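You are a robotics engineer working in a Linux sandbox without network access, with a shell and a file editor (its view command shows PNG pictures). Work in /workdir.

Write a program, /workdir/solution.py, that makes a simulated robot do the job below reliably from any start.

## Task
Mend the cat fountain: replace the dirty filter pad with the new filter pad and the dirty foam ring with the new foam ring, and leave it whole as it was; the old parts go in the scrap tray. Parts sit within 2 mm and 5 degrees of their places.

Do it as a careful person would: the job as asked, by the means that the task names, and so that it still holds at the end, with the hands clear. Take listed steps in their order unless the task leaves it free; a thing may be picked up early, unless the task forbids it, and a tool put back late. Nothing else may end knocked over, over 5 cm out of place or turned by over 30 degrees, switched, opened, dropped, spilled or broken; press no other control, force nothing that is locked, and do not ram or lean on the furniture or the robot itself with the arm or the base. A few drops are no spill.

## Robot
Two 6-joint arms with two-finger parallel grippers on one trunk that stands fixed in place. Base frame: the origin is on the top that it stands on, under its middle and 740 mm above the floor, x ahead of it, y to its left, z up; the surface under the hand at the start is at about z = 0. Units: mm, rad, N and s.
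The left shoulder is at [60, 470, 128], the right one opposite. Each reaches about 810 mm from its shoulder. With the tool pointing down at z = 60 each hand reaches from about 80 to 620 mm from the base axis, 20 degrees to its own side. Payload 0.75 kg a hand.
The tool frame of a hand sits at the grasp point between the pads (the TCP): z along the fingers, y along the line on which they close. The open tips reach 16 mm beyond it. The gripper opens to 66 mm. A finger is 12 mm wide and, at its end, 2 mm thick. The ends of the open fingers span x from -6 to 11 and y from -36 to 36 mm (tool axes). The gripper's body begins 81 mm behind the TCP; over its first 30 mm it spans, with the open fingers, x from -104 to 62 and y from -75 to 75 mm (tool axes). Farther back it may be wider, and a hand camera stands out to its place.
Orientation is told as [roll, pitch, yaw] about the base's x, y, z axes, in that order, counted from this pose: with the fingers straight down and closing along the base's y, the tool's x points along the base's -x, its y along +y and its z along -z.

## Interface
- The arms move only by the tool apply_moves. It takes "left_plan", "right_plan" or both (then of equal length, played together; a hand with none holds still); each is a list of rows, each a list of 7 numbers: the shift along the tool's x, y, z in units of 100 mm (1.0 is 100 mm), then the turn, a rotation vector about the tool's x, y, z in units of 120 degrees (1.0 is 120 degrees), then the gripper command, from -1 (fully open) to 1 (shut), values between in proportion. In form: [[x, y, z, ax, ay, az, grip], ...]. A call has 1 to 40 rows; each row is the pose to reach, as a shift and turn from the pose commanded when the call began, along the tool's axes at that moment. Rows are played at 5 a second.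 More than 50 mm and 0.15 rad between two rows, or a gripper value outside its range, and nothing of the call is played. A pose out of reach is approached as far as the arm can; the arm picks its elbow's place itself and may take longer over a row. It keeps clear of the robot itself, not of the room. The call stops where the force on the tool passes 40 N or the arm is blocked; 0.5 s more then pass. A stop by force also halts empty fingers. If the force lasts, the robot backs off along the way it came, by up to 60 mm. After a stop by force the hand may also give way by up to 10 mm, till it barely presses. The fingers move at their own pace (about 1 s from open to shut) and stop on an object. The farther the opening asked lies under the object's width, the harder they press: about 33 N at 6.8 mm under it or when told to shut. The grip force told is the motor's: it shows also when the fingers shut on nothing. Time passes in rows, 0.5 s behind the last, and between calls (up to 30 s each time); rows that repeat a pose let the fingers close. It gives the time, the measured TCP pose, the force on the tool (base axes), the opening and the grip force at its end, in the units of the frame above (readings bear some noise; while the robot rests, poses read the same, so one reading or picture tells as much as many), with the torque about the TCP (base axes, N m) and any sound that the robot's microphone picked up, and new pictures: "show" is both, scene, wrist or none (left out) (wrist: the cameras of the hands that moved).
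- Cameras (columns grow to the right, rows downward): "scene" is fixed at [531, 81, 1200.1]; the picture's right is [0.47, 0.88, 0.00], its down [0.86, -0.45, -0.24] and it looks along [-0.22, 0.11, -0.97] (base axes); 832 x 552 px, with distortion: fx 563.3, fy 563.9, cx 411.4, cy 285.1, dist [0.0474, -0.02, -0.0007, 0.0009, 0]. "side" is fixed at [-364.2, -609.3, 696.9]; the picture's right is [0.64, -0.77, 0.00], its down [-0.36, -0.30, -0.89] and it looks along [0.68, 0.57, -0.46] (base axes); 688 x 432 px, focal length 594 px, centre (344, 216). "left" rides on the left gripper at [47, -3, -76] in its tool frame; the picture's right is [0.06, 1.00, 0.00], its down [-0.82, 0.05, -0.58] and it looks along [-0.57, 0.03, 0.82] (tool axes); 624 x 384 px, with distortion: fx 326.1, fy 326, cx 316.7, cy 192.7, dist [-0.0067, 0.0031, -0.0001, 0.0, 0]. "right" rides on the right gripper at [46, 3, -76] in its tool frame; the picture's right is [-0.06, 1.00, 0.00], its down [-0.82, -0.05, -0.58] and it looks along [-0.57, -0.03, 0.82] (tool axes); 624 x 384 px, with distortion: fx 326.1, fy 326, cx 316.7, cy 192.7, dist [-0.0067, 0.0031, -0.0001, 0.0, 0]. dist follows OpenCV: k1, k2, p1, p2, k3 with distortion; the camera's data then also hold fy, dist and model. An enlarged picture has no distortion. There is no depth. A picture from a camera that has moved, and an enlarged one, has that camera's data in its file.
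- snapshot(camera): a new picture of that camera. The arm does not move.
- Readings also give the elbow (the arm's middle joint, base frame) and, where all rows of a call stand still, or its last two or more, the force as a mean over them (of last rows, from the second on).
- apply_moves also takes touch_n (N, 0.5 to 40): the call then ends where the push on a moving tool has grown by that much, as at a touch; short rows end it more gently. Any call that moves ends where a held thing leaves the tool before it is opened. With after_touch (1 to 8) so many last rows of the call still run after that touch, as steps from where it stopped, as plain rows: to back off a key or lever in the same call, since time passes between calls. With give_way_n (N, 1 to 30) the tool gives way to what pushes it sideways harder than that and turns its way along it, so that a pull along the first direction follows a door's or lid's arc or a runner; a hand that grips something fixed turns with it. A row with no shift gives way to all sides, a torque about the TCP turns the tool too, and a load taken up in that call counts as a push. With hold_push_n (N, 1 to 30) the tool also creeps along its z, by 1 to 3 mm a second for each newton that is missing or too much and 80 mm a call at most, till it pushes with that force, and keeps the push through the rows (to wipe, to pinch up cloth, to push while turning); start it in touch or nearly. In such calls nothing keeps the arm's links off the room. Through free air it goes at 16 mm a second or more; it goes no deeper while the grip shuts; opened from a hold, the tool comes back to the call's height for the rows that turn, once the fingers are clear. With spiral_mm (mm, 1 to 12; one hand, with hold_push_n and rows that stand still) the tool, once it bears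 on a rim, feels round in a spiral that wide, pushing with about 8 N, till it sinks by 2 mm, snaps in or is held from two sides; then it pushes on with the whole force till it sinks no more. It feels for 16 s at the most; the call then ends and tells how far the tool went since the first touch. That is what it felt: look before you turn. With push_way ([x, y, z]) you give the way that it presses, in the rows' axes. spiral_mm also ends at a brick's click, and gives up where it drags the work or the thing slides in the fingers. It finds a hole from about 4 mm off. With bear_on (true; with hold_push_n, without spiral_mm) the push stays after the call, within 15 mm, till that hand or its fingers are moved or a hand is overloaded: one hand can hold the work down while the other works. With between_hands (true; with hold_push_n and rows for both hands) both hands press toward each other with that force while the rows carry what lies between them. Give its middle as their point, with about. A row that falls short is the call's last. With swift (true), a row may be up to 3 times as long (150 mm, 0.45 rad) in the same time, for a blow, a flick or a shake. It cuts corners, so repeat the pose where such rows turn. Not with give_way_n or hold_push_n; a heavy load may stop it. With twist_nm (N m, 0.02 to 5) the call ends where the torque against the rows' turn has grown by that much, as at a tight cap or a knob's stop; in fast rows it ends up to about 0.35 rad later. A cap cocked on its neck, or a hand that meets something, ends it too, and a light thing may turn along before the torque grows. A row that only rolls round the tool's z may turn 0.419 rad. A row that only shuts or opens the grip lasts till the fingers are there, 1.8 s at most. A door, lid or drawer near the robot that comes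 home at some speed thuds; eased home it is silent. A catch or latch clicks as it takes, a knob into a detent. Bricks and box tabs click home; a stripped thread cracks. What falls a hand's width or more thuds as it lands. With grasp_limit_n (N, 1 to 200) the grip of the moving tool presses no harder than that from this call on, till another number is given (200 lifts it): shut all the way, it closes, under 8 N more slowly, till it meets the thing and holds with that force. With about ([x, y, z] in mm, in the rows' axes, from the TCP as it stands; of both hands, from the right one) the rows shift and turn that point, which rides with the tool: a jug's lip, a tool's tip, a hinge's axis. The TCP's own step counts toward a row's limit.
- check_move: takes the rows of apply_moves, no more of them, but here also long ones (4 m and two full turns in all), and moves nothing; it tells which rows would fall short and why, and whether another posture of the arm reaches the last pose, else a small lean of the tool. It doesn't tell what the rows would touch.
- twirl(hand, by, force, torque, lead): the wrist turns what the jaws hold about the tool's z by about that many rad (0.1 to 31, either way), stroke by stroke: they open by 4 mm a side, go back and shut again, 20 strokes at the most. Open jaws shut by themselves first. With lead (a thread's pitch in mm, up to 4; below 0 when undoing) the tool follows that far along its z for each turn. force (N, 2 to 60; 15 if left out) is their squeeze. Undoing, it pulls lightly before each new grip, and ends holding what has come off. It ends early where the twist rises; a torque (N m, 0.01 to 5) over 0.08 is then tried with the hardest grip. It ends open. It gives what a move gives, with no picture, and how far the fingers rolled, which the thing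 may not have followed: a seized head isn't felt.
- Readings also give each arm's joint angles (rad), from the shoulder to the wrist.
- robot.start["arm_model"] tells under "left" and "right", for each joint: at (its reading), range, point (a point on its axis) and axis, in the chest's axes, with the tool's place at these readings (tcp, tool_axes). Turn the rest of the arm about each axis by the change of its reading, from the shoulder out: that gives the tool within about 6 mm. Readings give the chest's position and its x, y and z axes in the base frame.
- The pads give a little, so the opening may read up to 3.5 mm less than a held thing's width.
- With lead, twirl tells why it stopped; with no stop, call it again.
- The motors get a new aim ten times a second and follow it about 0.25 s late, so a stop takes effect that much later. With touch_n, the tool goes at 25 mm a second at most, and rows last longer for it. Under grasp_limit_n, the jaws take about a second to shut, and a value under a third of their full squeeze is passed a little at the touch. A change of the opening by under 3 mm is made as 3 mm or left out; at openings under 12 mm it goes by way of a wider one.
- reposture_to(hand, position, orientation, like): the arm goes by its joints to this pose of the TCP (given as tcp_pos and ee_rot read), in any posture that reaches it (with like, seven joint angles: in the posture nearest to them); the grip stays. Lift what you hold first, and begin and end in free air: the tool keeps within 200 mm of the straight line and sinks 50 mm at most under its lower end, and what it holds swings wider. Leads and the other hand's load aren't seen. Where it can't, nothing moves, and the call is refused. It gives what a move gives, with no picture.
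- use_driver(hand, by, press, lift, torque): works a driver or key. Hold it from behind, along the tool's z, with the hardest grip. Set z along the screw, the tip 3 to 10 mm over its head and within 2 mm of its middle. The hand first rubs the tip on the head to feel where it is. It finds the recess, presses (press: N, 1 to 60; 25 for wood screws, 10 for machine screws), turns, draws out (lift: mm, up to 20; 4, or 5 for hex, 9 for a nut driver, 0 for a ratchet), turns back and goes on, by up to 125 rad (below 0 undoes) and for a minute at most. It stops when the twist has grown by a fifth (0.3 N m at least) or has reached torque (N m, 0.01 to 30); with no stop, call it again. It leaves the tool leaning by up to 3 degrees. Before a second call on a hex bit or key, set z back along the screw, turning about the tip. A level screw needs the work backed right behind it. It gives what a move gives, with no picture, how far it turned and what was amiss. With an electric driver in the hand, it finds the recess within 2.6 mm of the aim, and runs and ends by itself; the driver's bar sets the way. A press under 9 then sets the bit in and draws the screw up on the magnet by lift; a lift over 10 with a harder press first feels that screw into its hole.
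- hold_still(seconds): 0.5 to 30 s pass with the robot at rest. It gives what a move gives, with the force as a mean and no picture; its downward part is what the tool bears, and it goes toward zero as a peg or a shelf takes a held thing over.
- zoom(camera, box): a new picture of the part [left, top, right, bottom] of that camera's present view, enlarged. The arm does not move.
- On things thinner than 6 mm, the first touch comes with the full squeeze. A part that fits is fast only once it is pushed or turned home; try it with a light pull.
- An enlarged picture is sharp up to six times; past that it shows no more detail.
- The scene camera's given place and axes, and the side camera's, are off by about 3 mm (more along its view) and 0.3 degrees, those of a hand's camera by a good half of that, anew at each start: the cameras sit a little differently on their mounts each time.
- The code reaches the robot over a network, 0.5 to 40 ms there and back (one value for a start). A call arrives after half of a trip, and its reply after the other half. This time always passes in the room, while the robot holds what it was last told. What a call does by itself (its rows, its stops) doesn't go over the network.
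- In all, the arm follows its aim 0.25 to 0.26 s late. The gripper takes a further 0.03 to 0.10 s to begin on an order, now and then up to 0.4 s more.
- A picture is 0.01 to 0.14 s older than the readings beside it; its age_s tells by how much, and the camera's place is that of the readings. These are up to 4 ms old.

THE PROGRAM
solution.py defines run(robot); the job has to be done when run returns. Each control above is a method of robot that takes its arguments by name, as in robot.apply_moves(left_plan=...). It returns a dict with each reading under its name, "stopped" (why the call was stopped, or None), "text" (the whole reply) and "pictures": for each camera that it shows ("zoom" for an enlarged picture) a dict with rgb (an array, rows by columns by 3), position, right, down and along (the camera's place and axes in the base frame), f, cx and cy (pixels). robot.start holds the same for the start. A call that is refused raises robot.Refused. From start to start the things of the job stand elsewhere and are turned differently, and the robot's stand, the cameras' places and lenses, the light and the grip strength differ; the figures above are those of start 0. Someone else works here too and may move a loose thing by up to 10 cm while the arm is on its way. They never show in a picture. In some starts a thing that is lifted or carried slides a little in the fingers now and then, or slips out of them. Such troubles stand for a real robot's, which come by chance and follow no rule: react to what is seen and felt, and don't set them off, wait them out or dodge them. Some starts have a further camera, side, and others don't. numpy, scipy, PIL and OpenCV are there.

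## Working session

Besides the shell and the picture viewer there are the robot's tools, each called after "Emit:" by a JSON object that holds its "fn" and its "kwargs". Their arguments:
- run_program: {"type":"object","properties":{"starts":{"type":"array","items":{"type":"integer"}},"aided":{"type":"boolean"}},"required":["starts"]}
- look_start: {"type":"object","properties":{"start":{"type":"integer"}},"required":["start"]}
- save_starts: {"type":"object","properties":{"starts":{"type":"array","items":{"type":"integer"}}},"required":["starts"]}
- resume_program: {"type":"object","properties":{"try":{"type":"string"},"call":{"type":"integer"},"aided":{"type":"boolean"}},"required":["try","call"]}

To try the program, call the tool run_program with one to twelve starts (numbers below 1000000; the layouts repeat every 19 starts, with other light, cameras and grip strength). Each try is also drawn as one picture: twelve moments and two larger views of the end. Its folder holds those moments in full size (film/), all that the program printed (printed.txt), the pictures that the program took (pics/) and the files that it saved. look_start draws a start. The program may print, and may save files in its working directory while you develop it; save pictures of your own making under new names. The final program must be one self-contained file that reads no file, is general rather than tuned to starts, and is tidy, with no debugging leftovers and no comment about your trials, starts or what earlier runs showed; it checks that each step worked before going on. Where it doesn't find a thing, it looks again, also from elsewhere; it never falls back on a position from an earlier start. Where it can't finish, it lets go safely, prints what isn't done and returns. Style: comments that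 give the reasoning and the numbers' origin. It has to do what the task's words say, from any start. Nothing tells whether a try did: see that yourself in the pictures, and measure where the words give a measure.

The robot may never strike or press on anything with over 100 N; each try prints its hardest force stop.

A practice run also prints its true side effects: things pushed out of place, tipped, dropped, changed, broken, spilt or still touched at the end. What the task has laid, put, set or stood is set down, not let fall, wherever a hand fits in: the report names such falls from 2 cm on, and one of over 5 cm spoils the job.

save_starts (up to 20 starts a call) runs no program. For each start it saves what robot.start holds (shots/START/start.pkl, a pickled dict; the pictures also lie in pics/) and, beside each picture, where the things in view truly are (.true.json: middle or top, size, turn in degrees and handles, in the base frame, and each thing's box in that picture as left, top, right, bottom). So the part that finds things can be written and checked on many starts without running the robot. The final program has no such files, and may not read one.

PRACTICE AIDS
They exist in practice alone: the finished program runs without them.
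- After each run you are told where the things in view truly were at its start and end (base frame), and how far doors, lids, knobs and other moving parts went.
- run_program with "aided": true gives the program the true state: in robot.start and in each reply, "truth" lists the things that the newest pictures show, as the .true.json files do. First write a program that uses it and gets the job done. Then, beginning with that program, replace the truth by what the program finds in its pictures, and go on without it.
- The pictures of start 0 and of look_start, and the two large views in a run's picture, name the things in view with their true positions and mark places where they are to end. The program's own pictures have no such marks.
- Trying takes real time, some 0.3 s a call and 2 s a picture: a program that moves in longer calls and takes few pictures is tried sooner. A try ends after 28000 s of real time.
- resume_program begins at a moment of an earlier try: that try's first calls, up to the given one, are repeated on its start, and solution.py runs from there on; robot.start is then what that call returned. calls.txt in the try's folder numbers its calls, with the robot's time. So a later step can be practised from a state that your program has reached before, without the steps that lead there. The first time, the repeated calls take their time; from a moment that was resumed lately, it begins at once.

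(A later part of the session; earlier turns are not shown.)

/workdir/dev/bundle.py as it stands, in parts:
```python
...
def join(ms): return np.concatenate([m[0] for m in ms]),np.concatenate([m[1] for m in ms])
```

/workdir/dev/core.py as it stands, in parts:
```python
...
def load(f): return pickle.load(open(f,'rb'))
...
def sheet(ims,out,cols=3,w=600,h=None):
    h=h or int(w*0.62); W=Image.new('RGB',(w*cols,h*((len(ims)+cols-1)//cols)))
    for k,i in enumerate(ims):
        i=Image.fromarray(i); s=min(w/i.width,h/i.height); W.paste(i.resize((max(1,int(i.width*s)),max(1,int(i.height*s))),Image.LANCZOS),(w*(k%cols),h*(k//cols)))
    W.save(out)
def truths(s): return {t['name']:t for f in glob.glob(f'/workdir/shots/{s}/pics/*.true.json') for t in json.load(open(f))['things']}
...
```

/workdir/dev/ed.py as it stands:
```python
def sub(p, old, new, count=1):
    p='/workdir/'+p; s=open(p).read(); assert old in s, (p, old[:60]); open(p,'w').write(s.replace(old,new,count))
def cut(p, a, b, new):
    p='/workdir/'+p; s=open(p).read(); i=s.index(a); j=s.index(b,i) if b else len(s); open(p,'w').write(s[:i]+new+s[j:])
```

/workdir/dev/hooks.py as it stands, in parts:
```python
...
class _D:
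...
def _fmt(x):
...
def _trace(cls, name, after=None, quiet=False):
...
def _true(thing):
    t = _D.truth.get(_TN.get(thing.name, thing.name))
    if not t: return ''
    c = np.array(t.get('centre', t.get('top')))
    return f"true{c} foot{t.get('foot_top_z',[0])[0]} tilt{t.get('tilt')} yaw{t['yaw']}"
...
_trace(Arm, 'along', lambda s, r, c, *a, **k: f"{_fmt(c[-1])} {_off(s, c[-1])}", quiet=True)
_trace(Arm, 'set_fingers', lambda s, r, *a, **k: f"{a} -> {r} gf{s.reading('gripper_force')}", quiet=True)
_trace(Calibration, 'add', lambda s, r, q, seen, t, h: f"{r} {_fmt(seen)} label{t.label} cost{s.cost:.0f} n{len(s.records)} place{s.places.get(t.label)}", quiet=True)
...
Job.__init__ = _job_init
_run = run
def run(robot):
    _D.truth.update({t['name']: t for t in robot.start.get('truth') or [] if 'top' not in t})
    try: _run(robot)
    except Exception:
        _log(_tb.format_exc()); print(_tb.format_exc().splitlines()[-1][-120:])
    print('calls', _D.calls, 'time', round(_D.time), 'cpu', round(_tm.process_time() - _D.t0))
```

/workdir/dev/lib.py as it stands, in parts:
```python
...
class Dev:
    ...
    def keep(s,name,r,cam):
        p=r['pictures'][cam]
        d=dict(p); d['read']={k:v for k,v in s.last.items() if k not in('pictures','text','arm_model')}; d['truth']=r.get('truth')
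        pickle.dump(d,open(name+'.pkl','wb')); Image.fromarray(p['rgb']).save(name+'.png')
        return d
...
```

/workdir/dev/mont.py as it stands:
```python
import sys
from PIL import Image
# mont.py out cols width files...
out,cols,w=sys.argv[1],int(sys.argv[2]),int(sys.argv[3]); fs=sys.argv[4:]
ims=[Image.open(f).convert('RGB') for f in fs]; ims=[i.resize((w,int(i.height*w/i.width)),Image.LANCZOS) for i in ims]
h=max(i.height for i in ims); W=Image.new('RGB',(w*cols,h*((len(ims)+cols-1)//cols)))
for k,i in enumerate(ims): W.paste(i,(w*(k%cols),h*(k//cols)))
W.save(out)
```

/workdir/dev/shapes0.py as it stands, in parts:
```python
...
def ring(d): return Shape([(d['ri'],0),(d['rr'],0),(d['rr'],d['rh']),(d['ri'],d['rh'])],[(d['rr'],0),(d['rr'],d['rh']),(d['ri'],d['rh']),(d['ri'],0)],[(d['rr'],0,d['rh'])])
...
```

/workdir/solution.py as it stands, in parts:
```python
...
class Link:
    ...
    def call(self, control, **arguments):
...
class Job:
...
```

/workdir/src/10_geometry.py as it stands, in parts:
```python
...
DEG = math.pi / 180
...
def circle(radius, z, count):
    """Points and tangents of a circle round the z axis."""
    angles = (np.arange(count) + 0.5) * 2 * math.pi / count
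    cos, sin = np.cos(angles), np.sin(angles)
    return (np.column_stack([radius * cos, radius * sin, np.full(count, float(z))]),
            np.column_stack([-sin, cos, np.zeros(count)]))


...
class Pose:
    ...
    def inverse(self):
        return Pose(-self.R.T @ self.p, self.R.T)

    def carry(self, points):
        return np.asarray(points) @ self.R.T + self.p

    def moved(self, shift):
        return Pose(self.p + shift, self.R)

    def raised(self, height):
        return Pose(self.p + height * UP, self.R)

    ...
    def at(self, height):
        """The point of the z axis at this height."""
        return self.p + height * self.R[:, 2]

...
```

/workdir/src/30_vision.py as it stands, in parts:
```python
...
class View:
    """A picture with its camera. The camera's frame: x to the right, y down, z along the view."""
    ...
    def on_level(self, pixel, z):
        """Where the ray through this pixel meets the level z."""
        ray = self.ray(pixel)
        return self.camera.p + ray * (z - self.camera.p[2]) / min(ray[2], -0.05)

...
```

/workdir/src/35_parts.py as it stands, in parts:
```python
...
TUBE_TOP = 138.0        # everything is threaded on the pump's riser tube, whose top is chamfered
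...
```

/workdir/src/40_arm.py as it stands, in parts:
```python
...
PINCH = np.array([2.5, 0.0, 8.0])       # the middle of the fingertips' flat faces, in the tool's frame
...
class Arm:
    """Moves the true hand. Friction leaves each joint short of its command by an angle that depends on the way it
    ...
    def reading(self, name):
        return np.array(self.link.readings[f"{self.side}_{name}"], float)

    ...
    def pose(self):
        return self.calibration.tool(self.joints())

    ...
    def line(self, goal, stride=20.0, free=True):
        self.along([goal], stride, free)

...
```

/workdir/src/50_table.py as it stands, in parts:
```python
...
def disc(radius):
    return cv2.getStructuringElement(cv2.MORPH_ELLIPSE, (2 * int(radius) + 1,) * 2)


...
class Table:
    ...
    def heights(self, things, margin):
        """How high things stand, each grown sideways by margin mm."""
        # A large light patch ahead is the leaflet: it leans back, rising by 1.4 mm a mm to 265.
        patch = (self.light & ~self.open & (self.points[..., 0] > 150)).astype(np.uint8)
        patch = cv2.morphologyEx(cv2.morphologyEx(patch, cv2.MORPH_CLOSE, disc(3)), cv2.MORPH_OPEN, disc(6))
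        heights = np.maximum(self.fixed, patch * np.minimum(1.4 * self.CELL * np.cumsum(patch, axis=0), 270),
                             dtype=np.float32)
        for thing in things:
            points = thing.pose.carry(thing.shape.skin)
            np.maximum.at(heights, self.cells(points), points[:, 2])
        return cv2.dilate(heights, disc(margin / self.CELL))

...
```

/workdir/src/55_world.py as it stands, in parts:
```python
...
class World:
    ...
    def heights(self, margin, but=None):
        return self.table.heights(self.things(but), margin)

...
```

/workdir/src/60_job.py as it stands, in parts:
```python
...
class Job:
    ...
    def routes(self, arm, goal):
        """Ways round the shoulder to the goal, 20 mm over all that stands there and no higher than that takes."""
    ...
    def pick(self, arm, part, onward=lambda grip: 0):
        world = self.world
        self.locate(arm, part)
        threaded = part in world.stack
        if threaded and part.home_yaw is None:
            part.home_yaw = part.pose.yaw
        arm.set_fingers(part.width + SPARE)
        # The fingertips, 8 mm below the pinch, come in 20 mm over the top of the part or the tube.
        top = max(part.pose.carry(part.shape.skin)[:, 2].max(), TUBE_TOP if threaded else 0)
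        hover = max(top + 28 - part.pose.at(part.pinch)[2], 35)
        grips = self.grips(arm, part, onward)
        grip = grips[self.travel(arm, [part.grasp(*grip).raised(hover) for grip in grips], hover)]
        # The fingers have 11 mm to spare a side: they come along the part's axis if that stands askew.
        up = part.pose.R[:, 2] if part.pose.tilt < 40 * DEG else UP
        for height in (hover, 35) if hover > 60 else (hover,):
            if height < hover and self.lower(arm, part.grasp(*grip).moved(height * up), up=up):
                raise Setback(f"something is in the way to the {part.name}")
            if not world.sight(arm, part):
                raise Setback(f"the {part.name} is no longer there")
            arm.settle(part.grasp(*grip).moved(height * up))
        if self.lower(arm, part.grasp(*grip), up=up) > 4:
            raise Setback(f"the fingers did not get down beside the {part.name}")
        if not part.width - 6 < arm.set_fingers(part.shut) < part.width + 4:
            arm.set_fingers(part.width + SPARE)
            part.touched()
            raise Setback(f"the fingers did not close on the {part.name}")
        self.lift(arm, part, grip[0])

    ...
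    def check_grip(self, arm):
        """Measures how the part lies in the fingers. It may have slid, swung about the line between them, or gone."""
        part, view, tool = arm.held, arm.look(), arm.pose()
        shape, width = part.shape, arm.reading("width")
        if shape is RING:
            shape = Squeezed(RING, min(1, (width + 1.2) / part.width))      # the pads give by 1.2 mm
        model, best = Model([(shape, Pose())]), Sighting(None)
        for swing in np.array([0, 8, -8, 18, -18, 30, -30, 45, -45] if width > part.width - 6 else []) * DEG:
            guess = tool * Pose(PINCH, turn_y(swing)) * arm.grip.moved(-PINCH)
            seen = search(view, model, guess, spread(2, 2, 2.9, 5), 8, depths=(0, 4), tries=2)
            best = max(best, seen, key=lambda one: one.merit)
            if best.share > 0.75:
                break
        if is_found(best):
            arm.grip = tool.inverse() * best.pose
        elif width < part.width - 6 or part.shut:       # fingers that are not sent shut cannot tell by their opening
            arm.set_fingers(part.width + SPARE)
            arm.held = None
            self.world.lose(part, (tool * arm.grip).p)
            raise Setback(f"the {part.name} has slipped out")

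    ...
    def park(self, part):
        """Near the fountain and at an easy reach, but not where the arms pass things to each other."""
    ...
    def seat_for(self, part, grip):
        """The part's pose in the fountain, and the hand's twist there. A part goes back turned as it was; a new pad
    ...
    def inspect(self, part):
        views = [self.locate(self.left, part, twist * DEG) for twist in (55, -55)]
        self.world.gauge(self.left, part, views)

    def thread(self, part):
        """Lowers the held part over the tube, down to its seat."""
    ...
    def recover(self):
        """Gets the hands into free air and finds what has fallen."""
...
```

View /tmp/m.png

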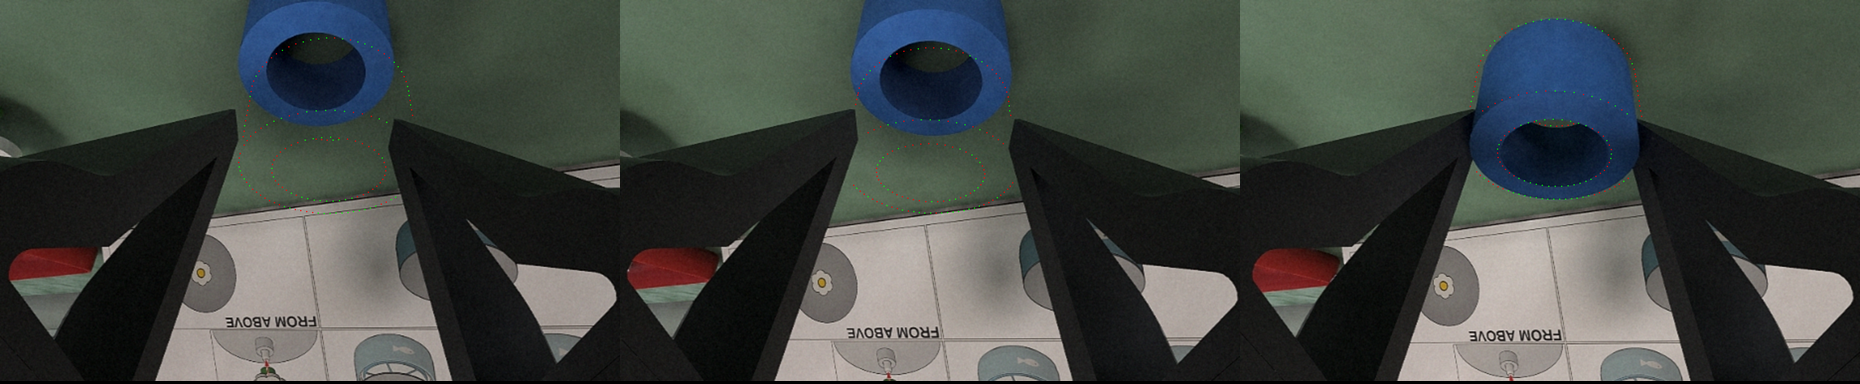

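```bash
cd /workdir && ls runs | tr '\n' ' '; ls dev dev/old | tr '\n' ' '; echo; for d in runs/0*; do n=$(grep -c -i "ring" $d/printed.txt 2>/dev/null); [ "$n" -gt 0 ] 2>/dev/null && echo $d $n $(wc -l < $d/printed.txt); done; grep -h "set_fingers (4[0-9]" -A3 runs/01[2-8]*/log.txt | grep -E "set_fingers \(48|along" | sed -E 's/.*(set_fingers.*|F\[.*)/\1/' | paste - - | head -30
```

```text
002_start10 003_start1 004_start1 005_start1 006_start1 007_start1 008_start1 009_start1 009_start2 009_start8 010_start1 011_start1 012_start1 013_start1 014_start1 015_start0 015_start1 015_start2 015_start3 015_start4 015_start5 016_start3 017_start2 017_start3 018_start2 018_start3 018_start4 018_start6 018_start7 018_start9 dev: bundle.py core.py e1.py e2.py e3.py e4.py e5.py ed.py ev exp1.py hand.py hooks.py kin.py lg lib.py mont.py mov.py old shapes0.py sightings009.pkl vis.py  dev/old: src_ctx3 
runs/002_start10 1 9
runs/005_start1 1 18
runs/006_start1 6 90
runs/007_start1 4 129
runs/008_start1 2 62
runs/011_start1 1 16
runs/012_start1 1 6
runs/017_start2 2 3
runs/017_start3 2 3
F[-4.2  8.4 -2.8] w49.0	F[ 0.2  1.5 -6.7] w48.6
F[-4.   8.6 -2.6] w45.6	F[ 0.9 -1.9 -6.6] w45.6
F[-4.5  9.7 -2.8] w49.0	F[ 0.7  0.6 -5.9] w48.6
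F[-4.3  9.3 -2. ] w45.6	F[ 1.9 -0.9 -6.6] w45.6
set_fingers (48.5, 15) -> 48.6 gf0.1	set_fingers (48.5, 15) -> 48.6 gf0.3
F[-4.3  8.6 -2.5] w49.0	F[ 0.7  0.1 -6.8] w48.6
F[-4.7  8.2 -1.5] w45.6	F[-0.3 -0.5 -7. ] w45.6
set_fingers (48,) -> 47.5 gf0.4	F[ 2.5 -1.6 -8.9] w47.5
F[-4.  10.6 -2.7] w49.4	F[-0.5  0.9 -7.5] w49.1
F[-4.4 10.4 -3.5] w46.2	F[-0.4  0.2 -6.7] w46.2
set_fingers (48,) -> 47.5 gf1.0	F[-0.2  1.  -8. ] w47.5
F[-11.5   7.5  -2.3] w45.9	F[ 0.4  0.2 -7.4] w46.2
F[  5.2 -10.5   3.2] w46.2	F[0.8 0.8 4.6] w49.1
F[ 0.6  0.  -7.4] w48.9	F[ 3.6 -9.   2.6] w48.9
F[-4.8  9.  -1.4] w49.0	F[-0.7 -0.2 -6.9] w48.6
F[-3.1  7.5 -1.2] w45.6	F[-0.6 -0.9 -6.2] w46.4
set_fingers (48,) -> 47.5 gf0.8	F[ 2.4 -2.5 -8.6] w47.5
F[ 1.5  7.7 -1.6] w46.4	F[ 1.2 -1.4 -6.3] w46.4
F[ 4.5 -9.7  1.5] w46.4	F[1.6 1.  3.9] w49.4
F[ 1.2 -1.6 -6.2] w48.6	F[ 5.9 -9.3  2.3] w48.6
F[-7.5  7.2 -3.3] w49.1	F[-0.8  1.3 -6.9] w49.4
F[-7.1  9.9 -2.5] w46.3	F[ 0.3 -0.2 -7.5] w46.3
F[-2.   8.6 -3.5] w48.6	F[ 0.7  0.4 -8.3] w48.9
F[-2.3  8.7 -3.7] w45.9	F[ 1.3  1.5 -6.9] w45.9
set_fingers (48,) -> 47.8 gf2.2	 249  429.3    25s         !! along Setback the left arm was stopped: stopped in row 1 (left hand): the held thing left the tool; the commanded pose is now the measured one
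F[-8.8  5.  -2. ] w45.9	F[ 0.4 -0.9 -7.6] w45.6
F[ 4.5 -8.8  4.4] w45.6	F[0.5 2.3 6.4] w48.6
F[ 1.3 -0.4 -7.5] w48.9	F[ 4.  -8.9  1.6] w48.9
F[-5.1  7.3 -3.1] w49.0	F[-0.5  0.  -7.6] w48.5
F[-5.2  8.1 -3.1] w45.6	F[ 2.3 -1.  -4. ] w46.6
```

```bash
cd /workdir && cat build.sh && cat > /tmp/e2.py <<'EOF'
exec(open('/workdir/dev/ed.py').read())
sub('dev/hooks.py','''_run = run
''','''# ---- checkpoints
_G = globals()
_SHARED = {id(v): k for k, v in list(_G.items()) if isinstance(v, (Shape, type)) and (isinstance(v, Shape) or v.__module__ == Job.__module__)}
class _Pickler(_pk.Pickler):
    def persistent_id(self, o):
        if o is _D.robot: return 'robot'
        return _SHARED.get(id(o))
class _Unpickler(_pk.Unpickler):
    def persistent_load(self, k): return _D.robot if k == 'robot' else _G[k]
def _save():
    _os.makedirs('ck', exist_ok=True)
    link = _D.job.link; keep = link.readings
    link.readings = {k: v for k, v in keep.items() if k not in ('pictures', 'truth')}
    with open(f'ck/{_D.calls}.pkl', 'wb') as f: _Pickler(f).dump((_D.job, _D.calls, _D.truth, next(_labels)))
    link.readings = keep
def _load(path):
    global _labels
    with open(f'/workdir/runs/{path}', 'rb') as f: _D.job, _D.calls, _D.truth, n = _Unpickler(f).load()
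    _labels = itertools.count(n + 1)
    return _D.job
for _n in ('insist', 'thread', 'put_down'):
    def _wrap(f):
        def g(self, *a, **k): _save(); return f(self, *a, **k)
        return g
    setattr(Job, _n, _wrap(getattr(Job, _n)))
def _shot(name, *cams):
    for cam in cams or ('left',):
        r = _D.job.link.call('snapshot', camera=cam); cv2.imwrite(f'{name}_{cam}.png', r['pictures'][cam]['rgb'][..., ::-1])
_run = run
''')
sub('dev/hooks.py','''    try: _run(robot)
''','''    _D.robot = robot
    try: _G.get('experiment', _run)(robot)
''')
EOF
python3 /tmp/e2.py && cat > build.sh <<'EOF'
#!/bin/sh
# build.sh [final | experiment-file]
cd /workdir
if [ "$1" = final ]; then cat src/*.py > solution.py; else cat src/*.py dev/hooks.py $1 > solution.py; fi
python3 -c "import ast;ast.parse(open('solution.py').read())"; wc -l solution.py
EOF
python3 - <<'EOF'
exec(open('/workdir/dev/core.py').read())
for s in range(19):
    t=truths(s)['leaflet']; print(s,t['centre'],t['size'],t['yaw'])
EOF
```

```text
#!/bin/sh
# build.sh [final]
cd /workdir; cat src/*.py > solution.py
[ "$1" = final ] || cat dev/hooks.py >> solution.py
python3 -c "exec(compile(open('/workdir/solution.py').read(),'solution.py','exec'))" && wc -l solution.py
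0 [604.0, 230.0, 133.0] [420.0, 193.0, 265.0] -90.0
1 [576.0, 281.0, 133.0] [420.0, 193.0, 265.0] -96.0
2 [589.0, 256.0, 133.0] [420.0, 193.0, 265.0] -92.0
3 [604.0, 230.0, 133.0] [420.0, 193.0, 265.0] -90.0
4 [554.0, 230.0, 133.0] [420.0, 193.0, 265.0] -90.0
5 [597.0, 242.0, 133.0] [420.0, 193.0, 265.0] -92.0
6 [604.0, 230.0, 133.0] [420.0, 193.0, 265.0] -90.0
7 [583.0, 256.0, 133.0] [420.0, 193.0, 265.0] -95.0
8 [581.0, 261.0, 133.0] [420.0, 193.0, 265.0] -89.0
9 [586.0, 248.0, 133.0] [420.0, 193.0, 265.0] -87.0Traceback (most recent call last):
  File "<stdin>", line 3, in <module>
KeyError: 'leaflet'
```

```bash
cd /workdir && ./build.sh
```

```text
1949 solution.py
```

Emit:
{"fn": "run_program", "kwargs": {"starts": [2,4], "aided": true}}

```text
start 2: the program ran to its end; ended at 855 s after 586 calls; force stops 0; side effects: none; picture: runs/019_start2/film.png
truly, at the start (base frame, mm): cat fountain bowl middle [187.0, 117.0, 69.0], turned -122.0 degrees; foam ring middle [359.0, 326.0, 13.0], turned -87.0 degrees; filter pad middle [286.0, 514.0, 11.0], turned -10.0 degrees; steel dome middle [187.0, 117.0, 98.0], turned -122.0 degrees; flower spout middle [187.0, 117.0, 139.0], turned -122.0 degrees; scrap tray top [440.0, -120.0, 4.0], turned -90.0 degrees; leaflet middle [589.0, 256.0, 133.0], turned -92.0 degrees
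truly, at the end (base frame, mm): cat fountain bowl middle [187.0, 117.0, 69.0], turned -122.0 degrees; foam ring middle [188.0, 117.0, 30.0], turned -114.0 degrees; filter pad middle [188.0, 116.0, 78.0], turned -62.0 degrees; steel dome middle [187.0, 116.0, 98.0], turned -122.0 degrees; flower spout middle [187.0, 116.0, 139.0], turned -122.0 degrees; dirty filter pad middle [441.0, -161.0, 15.0], turned -170.0 degrees; dirty foam ring middle [441.0, -54.0, 17.0], turned -106.0 degrees; scrap tray top [440.0, -120.0, 4.0], turned -90.0 degrees
The fountain is mended.
calls 586 time 854 cpu 45

start 4: the program ran to its end; ended at 841 s after 570 calls; force stops 0; side effects: none; picture: runs/019_start4/film.png
truly, at the start (base frame, mm): cat fountain bowl middle [168.0, 213.0, 69.0], turned -168.0 degrees; foam ring middle [321.0, 214.0, 13.0], turned 96.0 degrees; filter pad middle [283.0, 446.0, 11.0], turned -91.0 degrees; steel dome middle [168.0, 213.0, 98.0], turned -168.0 degrees; flower spout middle [168.0, 213.0, 139.0], turned -168.0 degrees; scrap tray top [390.0, -120.0, 4.0], turned -90.0 degrees; leaflet middle [554.0, 230.0, 133.0], turned -90.0 degrees
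truly, at the end (base frame, mm): cat fountain bowl middle [168.0, 213.0, 69.0], turned -168.0 degrees; foam ring middle [169.0, 213.0, 30.0], turned 161.0 degrees; filter pad middle [170.0, 213.0, 78.0], turned -168.0 degrees; steel dome middle [169.0, 213.0, 98.0], turned -170.0 degrees; flower spout middle [169.0, 214.0, 139.0], turned -168.0 degrees; dirty filter pad middle [391.0, -160.0, 15.0], turned 147.0 degrees; dirty foam ring middle [387.0, -57.0, 17.0], turned -159.0 degrees; scrap tray top [390.0, -120.0, 4.0], turned -90.0 degrees
The fountain is mended.
calls 570 time 840 cpu 39
```

```bash
cd /workdir && dev/ev 019 6 120 | grep -v REJECT; ls runs/019_start4/ck | sort -n | tr '\n' ' '; grep -n "thread" runs/019_start4/log.txt | head -8 | cut -c1-80; cat >> dev/core.py <<'EOF'
class _U(pickle.Unpickler):
    def persistent_load(self,k): return None if k=='robot' else globals()[k]
def checkpoint(run,n): return _U(open(f'/workdir/runs/{run}/ck/{n}.pkl','rb')).load()[0]
def mapimg(job,margin=0,k=3):
    h=job.world.heights(margin); t=job.table
    img=cv2.applyColorMap(np.clip(h,0,255).astype(np.uint8),cv2.COLORMAP_JET)[...,::-1].copy()
    img[(h==0)&t.bare]=(40,90,40); img[(h==0)&~t.bare]=(90,90,90)
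    return cv2.resize(img,None,fx=k,fy=k,interpolation=cv2.INTER_NEAREST)
def mappx(job,p,k=3):
    i=(np.asarray(p)[:2]-job.table.CORNER)/5+0.5; return (int(i[1]*k),int(i[0]*k))
EOF
```

```text
== 019_start2 calls 586 time 854 cpu 45
181 TRUTH dirty filter pad [151. -80. 11.] -132.0 -> [153. -80. 11.] -132.0 tilt 0
329 STOPPED stopped in row 2 (left hand): the held thing left the tool
494 TRUTH steel dome [14. 215. 24.] -152.0 -> [18. 269. 24.] -152.0 tilt 0
495 !! pick Setback the steel dome is no longer there
== 019_start4 calls 570 time 840 cpu 39
314 STOPPED stopped in row 1 (left hand): the held thing left the tool
314 !! along Setback the left arm was stopped: stopped in row 1 (left hand): the held thing left the tool
407 TRUTH filter holder [248. 655. 17.] -57.0 -> [250. 653. 17.] -57.0 tilt 0
500 TRUTH leaflet [554. 230. 133.] -90.0 -> [557. 225. 133.] -91.0 tilt 0
0.pkl 52.pkl 69.pkl 81.pkl 96.pkl 108.pkl 131.pkl 175.pkl 187.pkl 213.pkl 225.pkl 246.pkl 258.pkl 282.pkl 294.pkl 318.pkl 346.pkl 364.pkl 391.pkl 409.pkl 436.pkl 454.pkl 480.pkl 498.pkl 524.pkl 541.pkl 562.pkl 567.pkl 570.pkl 590: 318  467.4    28s       thread new foam ring
669: 364  535.9    30s       thread pump cage
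748: 409  605.4    32s       thread filter holder
826: 454  672.1    34s       thread new filter pad
903: 498  738.9    36s       thread steel dome
980: 541  802.0    38s       thread flower spout
```

```bash
cd /workdir && grep "steel dome \[" runs/019_start4/log.txt | cut -c1-150; python3 - <<'EOF'
exec(open('/workdir/dev/core.py').read())
job=checkpoint('019_start4',498); arm=job.left; part=job.world.dome
goal=job.seat_for(part,arm.grip)[0].raised(TUBE_TOP+12-part.seat)*arm.grip.inverse()
r=next(job.routes(arm,goal))
img=mapimg(job)
for p in r[::4]:
    print(p.p, end=' '); cv2.circle(img,mappx(job,p.p),2,(255,255,255),-1)
cv2.rectangle(img,mappx(job,(457.5,20)),mappx(job,(650.5,440)),(255,0,255),1)
sc=cv2.imread('shots/4/pics/000_scene.png')[...,::-1]
sheet([img,np.ascontiguousarray(sc)],'/tmp/m.png',2,900,560)
EOF
```

```text
[441.13 572.23 109.16] [441.65 528.73 109.16] [437.33 486.35 126.  ] [428.43 445.62 140.03] [415.24 407.02 140.03] [398.12 371.   140.03] [377.49 337.92 140.03] [353.77 308.13 140.03] [327.42 281.9  156.42] [298.95 259.42 180.42] [268.84 240.84 204.42] [237.59 226.25 206.47] [205.72 215.66 198.51] [173.7  209.02 198.51] 
```

View /tmp/m.png

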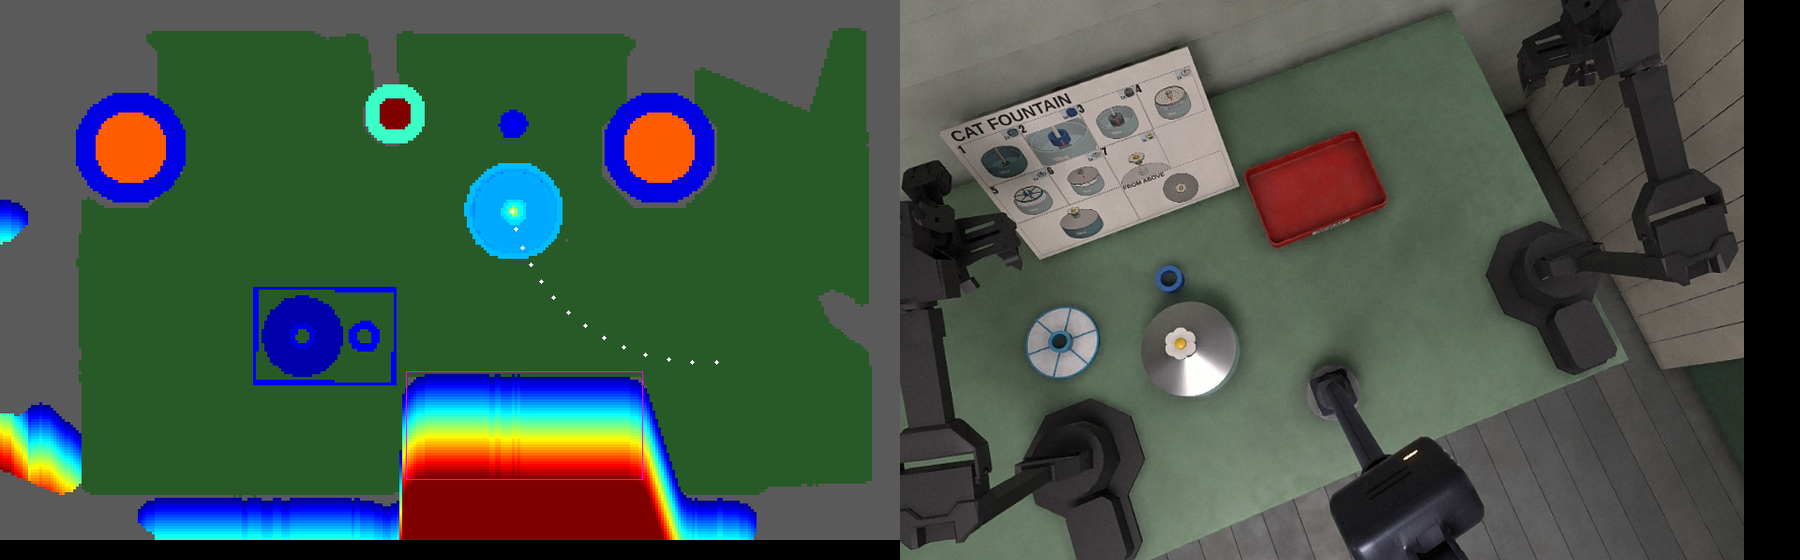

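```bash
cd /workdir && python3 - <<'EOF'
exec(open('/workdir/dev/core.py').read())
v=View(load('shots/4/start.pkl')['pictures']['scene'])
k=832/844
for (u,w),z in (((940,129),265),((1188,48),265),((1239,186),0),((1040,259),0)):
    print(v.on_level([(u-900)*k,w*k],z))
st=load('shots/4/start.pkl'); print(list(st['pictures']))
import glob
print([s for s in range(19) if 'side' in load(f'shots/{s}/start.pkl')['pictures']])
EOF
```

```text
[618.99 431.47 265.  ]
[611.26  15.08 265.  ]
[465.23  15.3    0.  ]
[467.09 436.39   0.  ]
['scene', 'right', 'left', 'side']
[0, 1, 2, 3, 4, 5, 6, 7, 8, 9, 10, 11, 12, 13, 14, 15, 16, 17, 18]
```

View /workdir/start0/pics/000_side.png

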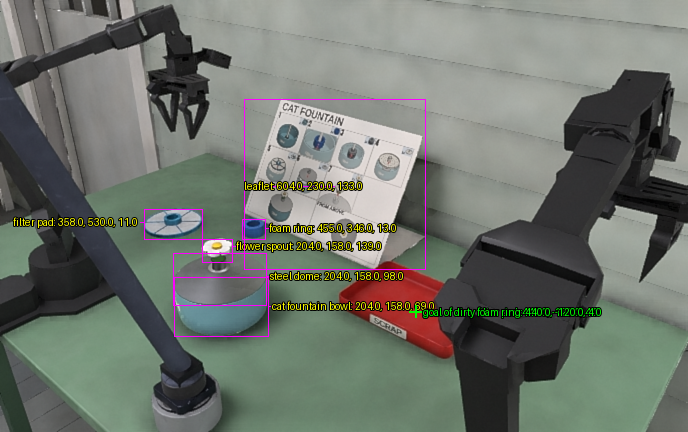

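```bash
cd /workdir && cat > /tmp/e3.py <<'EOF'
exec(open('/workdir/dev/ed.py').read())
cut('src/50_table.py','        # A large light patch ahead','        for thing in things:\n            points = thing.pose.carry(thing.shape.skin)\n            np.maximum.at','''        # A large light patch ahead is the leaflet: it leans back, rising by 1.8 mm a mm to 265.
        patch = (self.light & ~self.open & (self.points[..., 0] > 150)).astype(np.uint8)
        patch = cv2.morphologyEx(patch, cv2.MORPH_CLOSE, disc(3))
        patch = cv2.dilate(patch & cv2.dilate(cv2.erode(patch, disc(6)), disc(10)), disc(1))
        heights = np.maximum(self.fixed, patch * np.minimum(1.8 * self.CELL * np.cumsum(patch, axis=0), 270),
                             dtype=np.float32)
''')
EOF
python3 /tmp/e3.py; grep -n "insist" runs/019_start2/log.txt | cut -c1-70 | sed -n 7,9p; grep -n "insist" runs/019_start4/log.txt | cut -c1-70 | sed -n 8,8p
cat > /tmp/x1.py <<'EOF'

def experiment(robot):
    job = _load('019_start2/ck/%d.pkl' % CK); w = job.world; arm = job.left; ring = w.new_ring
    for shut in (46.5, 45, 43, 40):
        ring.shut = shut
        try:
            job.pick(arm, ring)
        except Setback as e:
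            print(shut, e); job.recover()
        if arm.held:
            _shot(f'g{shut}')
            out = [(arm.reading('width'), arm.reading('gripper_force'))]
            try:
                for k in range(3):
                    arm.line(arm.pose().moved([0, 60 * (-1) ** k, 0]), stride=30); out.append((arm.reading('width'), arm.reading('gripper_force')))
                job.check_grip(arm); print(shut, np.array(out).ravel(), arm.grip.at(23) - PINCH)
                job.park(ring)
            except Setback as e:
                print(shut, 'later', e); job.recover()
EOF
```

```text
487: 273  407.1    30s   insist . dirty foam ring
558: 313  462.0    32s   insist . new foam ring
644: 361  533.8    34s   insist . pump cage
538: 294  435.7    28s   insist . new foam ring
```

```bash
cd /workdir && echo "CK = 313" >> /tmp/x1.py && ./build.sh /tmp/x1.py; wc -l runs/019_start2/calls.txt; sed -n 311,316p runs/019_start2/calls.txt | cut -c1-120
```

```text
1970 solution.py
586 runs/019_start2/calls.txt
311 459.6 s apply_moves
312 462.0 s apply_moves
313 462.0 s snapshot
314 462.2 s check_move
315 467.3 s apply_moves
316 467.4 s snapshot
```

Emit:
{"fn": "resume_program", "kwargs": {"try": "019_start2", "call": 313, "aided": true}}

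```text
start 2: the program ran to its end; ended at 554 s after 75 calls; force stops 0; side effects: none; picture: runs/020_start2/film.png
truly, at the start (base frame, mm): cat fountain bowl middle [187.0, 117.0, 69.0], turned -122.0 degrees; foam ring middle [359.0, 326.0, 13.0], turned -87.0 degrees; filter pad middle [286.0, 514.0, 11.0], turned -10.0 degrees; steel dome middle [187.0, 117.0, 98.0], turned -122.0 degrees; flower spout middle [187.0, 117.0, 139.0], turned -122.0 degrees; scrap tray top [440.0, -120.0, 4.0], turned -90.0 degrees; leaflet middle [589.0, 256.0, 133.0], turned -92.0 degrees
truly, at the end (base frame, mm): cat fountain bowl middle [187.0, 117.0, 69.0], turned -122.0 degrees; foam ring middle [361.0, 325.0, 13.0], turned -90.0 degrees; pump cage middle [279.0, 248.0, 25.0], turned -98.0 degrees; filter holder middle [466.0, 583.0, 17.0], turned -37.0 degrees; filter pad middle [286.0, 514.0, 11.0], turned -10.0 degrees; steel dome middle [14.0, 215.0, 24.0], turned -152.0 degrees; flower spout middle [333.0, 163.0, 17.0], turned -37.0 degrees; dirty filter pad middle [441.0, -161.0, 15.0], turned -170.0 degrees; dirty foam ring middle [441.0, -54.0, 17.0], turned -106.0 degrees; scrap tray top [440.0, -120.0, 4.0], turned -90.0 degrees; leaflet middle [589.0, 256.0, 133.0], turned -92.0 degrees
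46.5 the fingers did not close on the new foam ring
45 the fingers did not close on the new foam ring
43 the fingers did not close on the new foam ring
40 the fingers did not close on the new foam ring
calls 388 time 554 cpu 2
```

```bash
cd /workdir && grep -E "set_fingers|STOPPED" runs/020_start2/log.txt | cut -c1-150 | sed -E 's/  */ /g'
```

```text
 317 468.5 0s set_fingers (73.0,) -> 65.7 gf0.0
 326 480.7 1s STOPPED stopped in row 2 (left hand): the held thing left the tool; the commanded pose is now the measured one
 326 480.7 1s set_fingers (46.5,) -> 44.6 gf1.8
 327 482.0 1s set_fingers (73.0,) -> 65.7 gf0.2
 334 488.8 1s set_fingers (73.0,) -> 65.7 gf0.0
 346 504.5 1s STOPPED stopped in row 2 (left hand): the held thing left the tool; the commanded pose is now the measured one
 346 504.5 1s set_fingers (45,) -> 43.4 gf2.7
 347 505.9 1s set_fingers (73.0,) -> 66.0 gf0.1
 354 512.7 1s set_fingers (73.0,) -> 66.0 gf0.1
 366 528.1 2s set_fingers (43,) -> 43.1 gf2.6
 367 530.2 2s set_fingers (73.0,) -> 66.0 gf0.1
 374 537.1 2s set_fingers (73.0,) -> 66.0 gf0.0
 384 549.7 2s set_fingers (40,) -> 41.2 gf7.7
 385 551.7 2s set_fingers (73.0,) -> 66.0 gf0.0
```

```bash
cd /workdir && sed -i 's/part.width - 6 < arm.set_fingers/0.75 * part.width < arm.set_fingers/; s/if width > part.width - 6 else/if width > 0.75 * part.width else/; s/elif width < part.width - 6 or part.shut/elif width < 0.75 * part.width or part.shut/' src/60_job.py && cat > /tmp/x1.py <<'EOF'

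def experiment(robot):
    job = _load('019_start2/ck/313.pkl'); w = job.world; arm = job.left; ring = w.new_ring
    for shut in (45, 43, 0):
        ring.shut = shut
        try:
            job.pick(arm, ring)
            _shot(f'g{shut}')
            out = [(arm.reading('width'), arm.reading('gripper_force'))]
            print(shut, np.array(out).ravel(), arm.grip.at(23) - PINCH)
            job.thread(ring)
            _shot(f't{shut}')
            job.inspect(ring); print(shut, _fmt(ring.pose), _true(ring))
            job.park(ring)
        except Setback as e:
            print(shut, e); _shot(f'e{shut}'); job.recover()
            if arm.held: job.park(ring)
EOF
./build.sh /tmp/x1.py
```

```text
1967 solution.py
```

Emit:
{"fn": "resume_program", "kwargs": {"try": "019_start2", "call": 313, "aided": true}}

```text
start 2: the program ran to its end; ended at 525 s after 46 calls; force stops 0; side effects: none; picture: runs/021_start2/film.png
truly, at the start (base frame, mm): cat fountain bowl middle [187.0, 117.0, 69.0], turned -122.0 degrees; foam ring middle [359.0, 326.0, 13.0], turned -87.0 degrees; filter pad middle [286.0, 514.0, 11.0], turned -10.0 degrees; steel dome middle [187.0, 117.0, 98.0], turned -122.0 degrees; flower spout middle [187.0, 117.0, 139.0], turned -122.0 degrees; scrap tray top [440.0, -120.0, 4.0], turned -90.0 degrees; leaflet middle [589.0, 256.0, 133.0], turned -92.0 degrees
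truly, at the end (base frame, mm): cat fountain bowl middle [187.0, 117.0, 69.0], turned -122.0 degrees; foam ring middle [377.0, 250.0, 13.0], turned -87.0 degrees; pump cage middle [279.0, 248.0, 25.0], turned -98.0 degrees; filter holder middle [466.0, 583.0, 17.0], turned -37.0 degrees; filter pad middle [286.0, 514.0, 11.0], turned -10.0 degrees; steel dome middle [14.0, 215.0, 24.0], turned -152.0 degrees; flower spout middle [333.0, 163.0, 17.0], turned -37.0 degrees; dirty filter pad middle [441.0, -161.0, 15.0], turned -170.0 degrees; dirty foam ring middle [441.0, -54.0, 17.0], turned -106.0 degrees; scrap tray top [440.0, -120.0, 4.0], turned -90.0 degrees; leaflet middle [589.0, 256.0, 133.0], turned -92.0 degrees; scrap tray middle [440.0, -120.0, 15.0], turned -90.0 degrees
45 [45.   1.1] [-1.94  0.05 -1.38]
45 the new foam ring jams on the tube
<run_path>.Setback: the new foam ring has slipped out
calls 359 time 525 cpu 3
```

```bash
cd /workdir && dev/lg 021_start2 324 400 "search|add " | cut -c1-170 | head -70; python3 dev/mont.py /tmp/m.png 3 620 runs/021_start2/g45_left.png runs/021_start2/e45_left.png runs/021_start2/rec1_left.png
```

```text
324 along <H[363.29 329.26 31.29] lean26.0 yaw-45> off[-0.23 -0.6 -0.67] [-0.13 0.23 -0.1] F[0.6 -0.3 5.3] w65.7
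324 = 0.00
325 STOPPED stopped in row 2 (left hand): the held thing left the tool; the commanded pose is now the measured one
325 set_fingers (45,) -> 40.3 gf1.4
325 lift left new foam ring -0.78
326 along <H[362.47 330.07 54.53] lean25.8 yaw-45> off[2.37 -1.82 6.59] [-0.4 -0.85 0.07] F[1.9 -0.7 -7.3] w45.0
326 check_grip left
327 = grip pinch[-1.94 0.05 -1.38] axis[-24.83 -0.09 -51.64] true[361. 324. 45.] foot31.0 tilt1 yaw-89.0
328 thread new foam ring
330 along <H[193.14 119.17 179.21] lean25.7 yaw-69> off[1.94 -0.9 3.92] [-0.03 -0.85 0.29] F[0.7 0.8 4.1] w45.0
330 review
331 check_grip left
332 = grip pinch[-1.95 0.05 -1.36] axis[-24.82 -0.07 -51.64] true[189. 116. 167.] foot153.0 tilt1 yaw-113.0
333 along <H[193.13 119.18 179.22] lean25.7 yaw-69> off[1.44 0.3 0.33] [0.04 -0.91 0.21] F[0.7 0.2 3.9] w45.0
334 along <H[193.13 119.18 179.22] lean25.7 yaw-69> off[2.83 0.92 -0.37] [0.36 -0.78 0.21] F[-2.1 6.9 -3.7] w45.0
335 along <H[193.13 119.18 179.22] lean25.7 yaw-69> off[2.33 0.82 -0.08] [0.35 -0.57 0.11] F[-2.5 3.7 -0.6] w45.0
336 along <H[193.13 119.18 179.22] lean25.7 yaw-69> off[0.64 0.31 -0.09] [0.29 -0.43 0.15] F[0. 2.5 0.8] w45.0
336 lower left <H[193.13 119.18 44.22] lean25.7 yaw-69> (123.00,27)
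337 along <H[193.13 119.18 169.22] lean25.7 yaw-69> off[1.16 0.07 1.29] [-0.18 0.01 0.03] F[-0.7 -0.9 5.4] w45.0
338 along <H[193.13 119.18 165.22] lean25.7 yaw-69> off[2.65 0.38 2.22] [-0.32 -0.44 0.54] F[0.9 0.2 5.4] w45.0
339 along <H[193.13 119.18 161.22] lean25.7 yaw-69> off[1.45 0.8 2.73] [-0.04 -0.38 0.21] F[1.1 0.2 4.9] w45.0
340 along <H[193.13 119.18 146.22] lean25.7 yaw-69> off[1.27 -0.11 1.65] [0.05 -0.27 -0.02] F[-1.9 0.8 4.3] w45.0
341 along <H[193.13 119.18 131.22] lean25.7 yaw-69> off[2.27 -0.13 1.68] [-0.06 -0.3 -0.05] F[-0.2 -0.4 5.8] w45.0
342 along <H[193.13 119.18 116.22] lean25.7 yaw-69> off[2.89 0.14 2.82] [-0.34 -0.23 0.47] F[0.1 -0.4 5.7] w45.0
343 along <H[193.13 119.18 101.22] lean25.7 yaw-69> off[3.19 -0.09 2.36] [-0.34 -0.21 0.49] F[1.7 1. 4.9] w45.0
344 along <H[193.13 119.18 86.22] lean25.7 yaw-69> off[3.1 0.39 2.02] [-0.24 -0.15 0.52] F[1.1 0.1 5.8] w45.0
345 along <H[193.13 119.18 73.22] lean25.7 yaw-69> off[3.71 0.64 2.86] [-0.21 -0.23 0.32] F[-0.2 0.2 5.6] w45.0
346 along <H[193.13 119.18 69.22] lean25.7 yaw-69> off[3.97 0.75 2.58] [-0.61 -0.17 0.89] F[0.9 -0.3 5.5] w45.0
347 along <H[193.13 119.18 65.22] lean25.7 yaw-69> off[4.36 -0.54 2.5] [-0.5 -0.61 0.48] F[1.9 -1.6 5.8] w45.3
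348 along <H[193.13 119.18 50.22] lean25.7 yaw-69> off[2.87 -0.48 1.96] [-0.51 -0.58 0.39] F[0.2 -1.7 6.3] w49.0
349 along <H[193.13 119.18 46.22] lean25.7 yaw-69> off[2.45 -1.99 4.45] [-0.87 -0.45 0.43] F[-3.1 0.3 11.8] w49.0
349 = 6.45
349 !! thread Setback the new foam ring jams on the tube
352 recover
352 check_grip left
353 = grip pinch[-3.14 4.28 -0.25] axis[-9.22 -0.36 -56.55] true[190. 114. 52.] foot34.0 tilt9 yaw-114.0
353 rise left
354 along <H[195.57 117.2 192.44] lean26.6 yaw-69> off[0.72 1.07 4.46] [-0.48 -0.52 0.21] F[1.4 -1.3 -6.] w49.0
354 rise right
354 park new foam ring
354 fetch left new foam ring
354 put_down left .
356 along <H[386.09 247.52 90.57] lean9.3 yaw-34> off[0.76 0.32 2.7] [-0.61 -0.24 -0.14] F[-3.6 2.1 0.7] w49.0
356 review
357 check_grip left
359 set_fingers (73.0,) -> 66.0 gf0.0
359 !! check_grip Setback the new foam ring has slipped out
359 !! put_down Setback the new foam ring has slipped out
359 !! park Setback the new foam ring has slipped out
359 Traceback (most recent call last):
```

View /tmp/m.png

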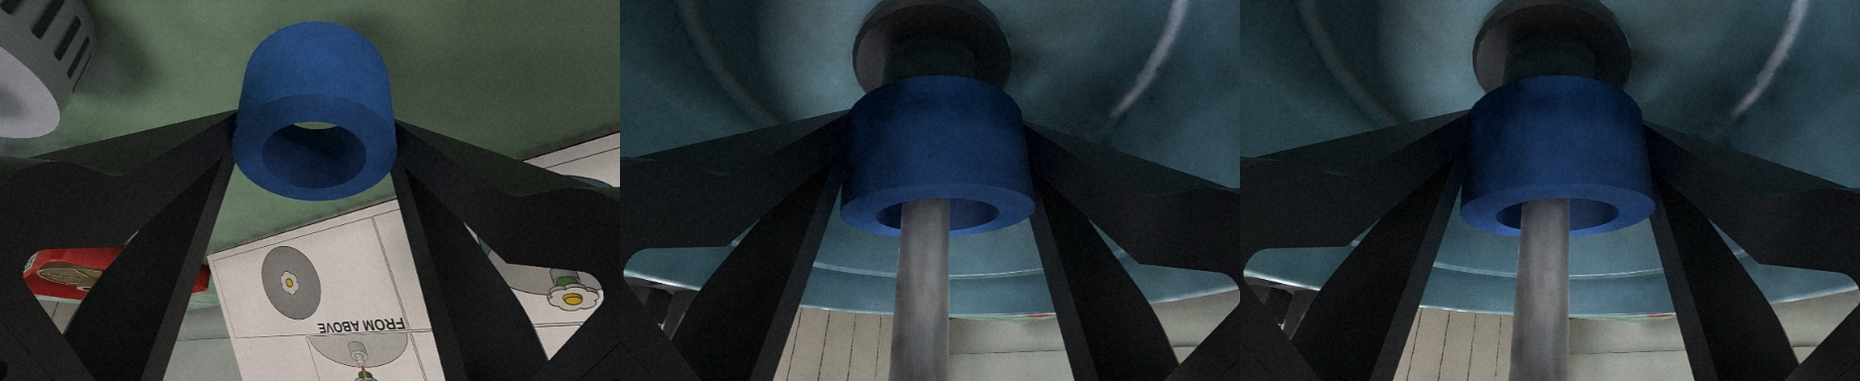

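```bash
cd /workdir && cat > /tmp/e4.py <<'EOF'
exec(open('/workdir/dev/ed.py').read())
sub('dev/hooks.py','''_trace(Arm, 'set_fingers',''','''_follow = Arm.follow
def _fol(self, poses, *a, **k):
    q0, a0 = self.joints(), self.aim
    try: return _follow(self, poses, *a, **k)
    finally:
        with open('joints.pkl', 'ab') as f: _pk.dump(dict(call=_D.calls, side=self.side, q0=q0, aim0=a0, want=self.calibration.joints(poses[-1]), aim=self.aim, q=self.joints(), rows=len(poses), held=self.held and self.held.name, lead=dict(self.lead), a=a, k=k), f)
Arm.follow = _fol
_trace(Arm, 'set_fingers',''')
EOF
python3 /tmp/e4.py; cat >> dev/core.py <<'EOF'
def stream(path):
    out=[]
    with open(path,'rb') as f:
        while True:
            try: out.append(pickle.load(f))
            except EOFError: return out
def joints(run,a=0,b=9999):
    for r in stream(f'/workdir/runs/{run}/joints.pkl'):
        if a<=r['call']<=b:
            f=lambda x:' '.join(f'{v/DEG:5.2f}' for v in x)
            print(r['call'],'go',' '.join(f'{v/DEG:6.1f}' for v in r['want']-r['q0']),'| aim-q',f(r['aim']-r['q']),'| err',f(r['q']-r['want']))
EOF
cat > /tmp/x1.py <<'EOF'

def experiment(robot):
    job = _load('019_start2/ck/313.pkl'); w = job.world; arm = job.left; ring = w.new_ring
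    ring.shut = 45
    job.pick(arm, ring); job.thread(ring)
EOF
./build.sh /tmp/x1.py
```

```text
1962 solution.py
```

Emit:
{"fn": "resume_program", "kwargs": {"try": "019_start2", "call": 313, "aided": true}}

```text
start 2: the program ran to its end; ended at 522 s after 40 calls; force stops 0; side effects: none; picture: runs/022_start2/film.png
truly, at the start (base frame, mm): cat fountain bowl middle [187.0, 117.0, 69.0], turned -122.0 degrees; foam ring middle [359.0, 326.0, 13.0], turned -87.0 degrees; filter pad middle [286.0, 514.0, 11.0], turned -10.0 degrees; steel dome middle [187.0, 117.0, 98.0], turned -122.0 degrees; flower spout middle [187.0, 117.0, 139.0], turned -122.0 degrees; scrap tray top [440.0, -120.0, 4.0], turned -90.0 degrees; leaflet middle [589.0, 256.0, 133.0], turned -92.0 degrees
truly, at the end (base frame, mm): cat fountain bowl middle [187.0, 117.0, 69.0], turned -122.0 degrees; foam ring middle [188.0, 117.0, 30.0], turned -115.0 degrees; pump cage middle [279.0, 248.0, 25.0], turned -98.0 degrees; filter holder middle [466.0, 583.0, 17.0], turned -37.0 degrees; filter pad middle [286.0, 514.0, 11.0], turned -10.0 degrees; steel dome middle [14.0, 215.0, 24.0], turned -152.0 degrees; flower spout middle [333.0, 163.0, 17.0], turned -37.0 degrees; dirty filter pad middle [441.0, -161.0, 15.0], turned -170.0 degrees; dirty foam ring middle [441.0, -54.0, 17.0], turned -106.0 degrees; scrap tray top [440.0, -120.0, 4.0], turned -90.0 degrees; scrap tray middle [440.0, -120.0, 15.0], turned -90.0 degrees; leaflet middle [589.0, 256.0, 133.0], turned -92.0 degrees
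calls 353 time 522 cpu 1
```

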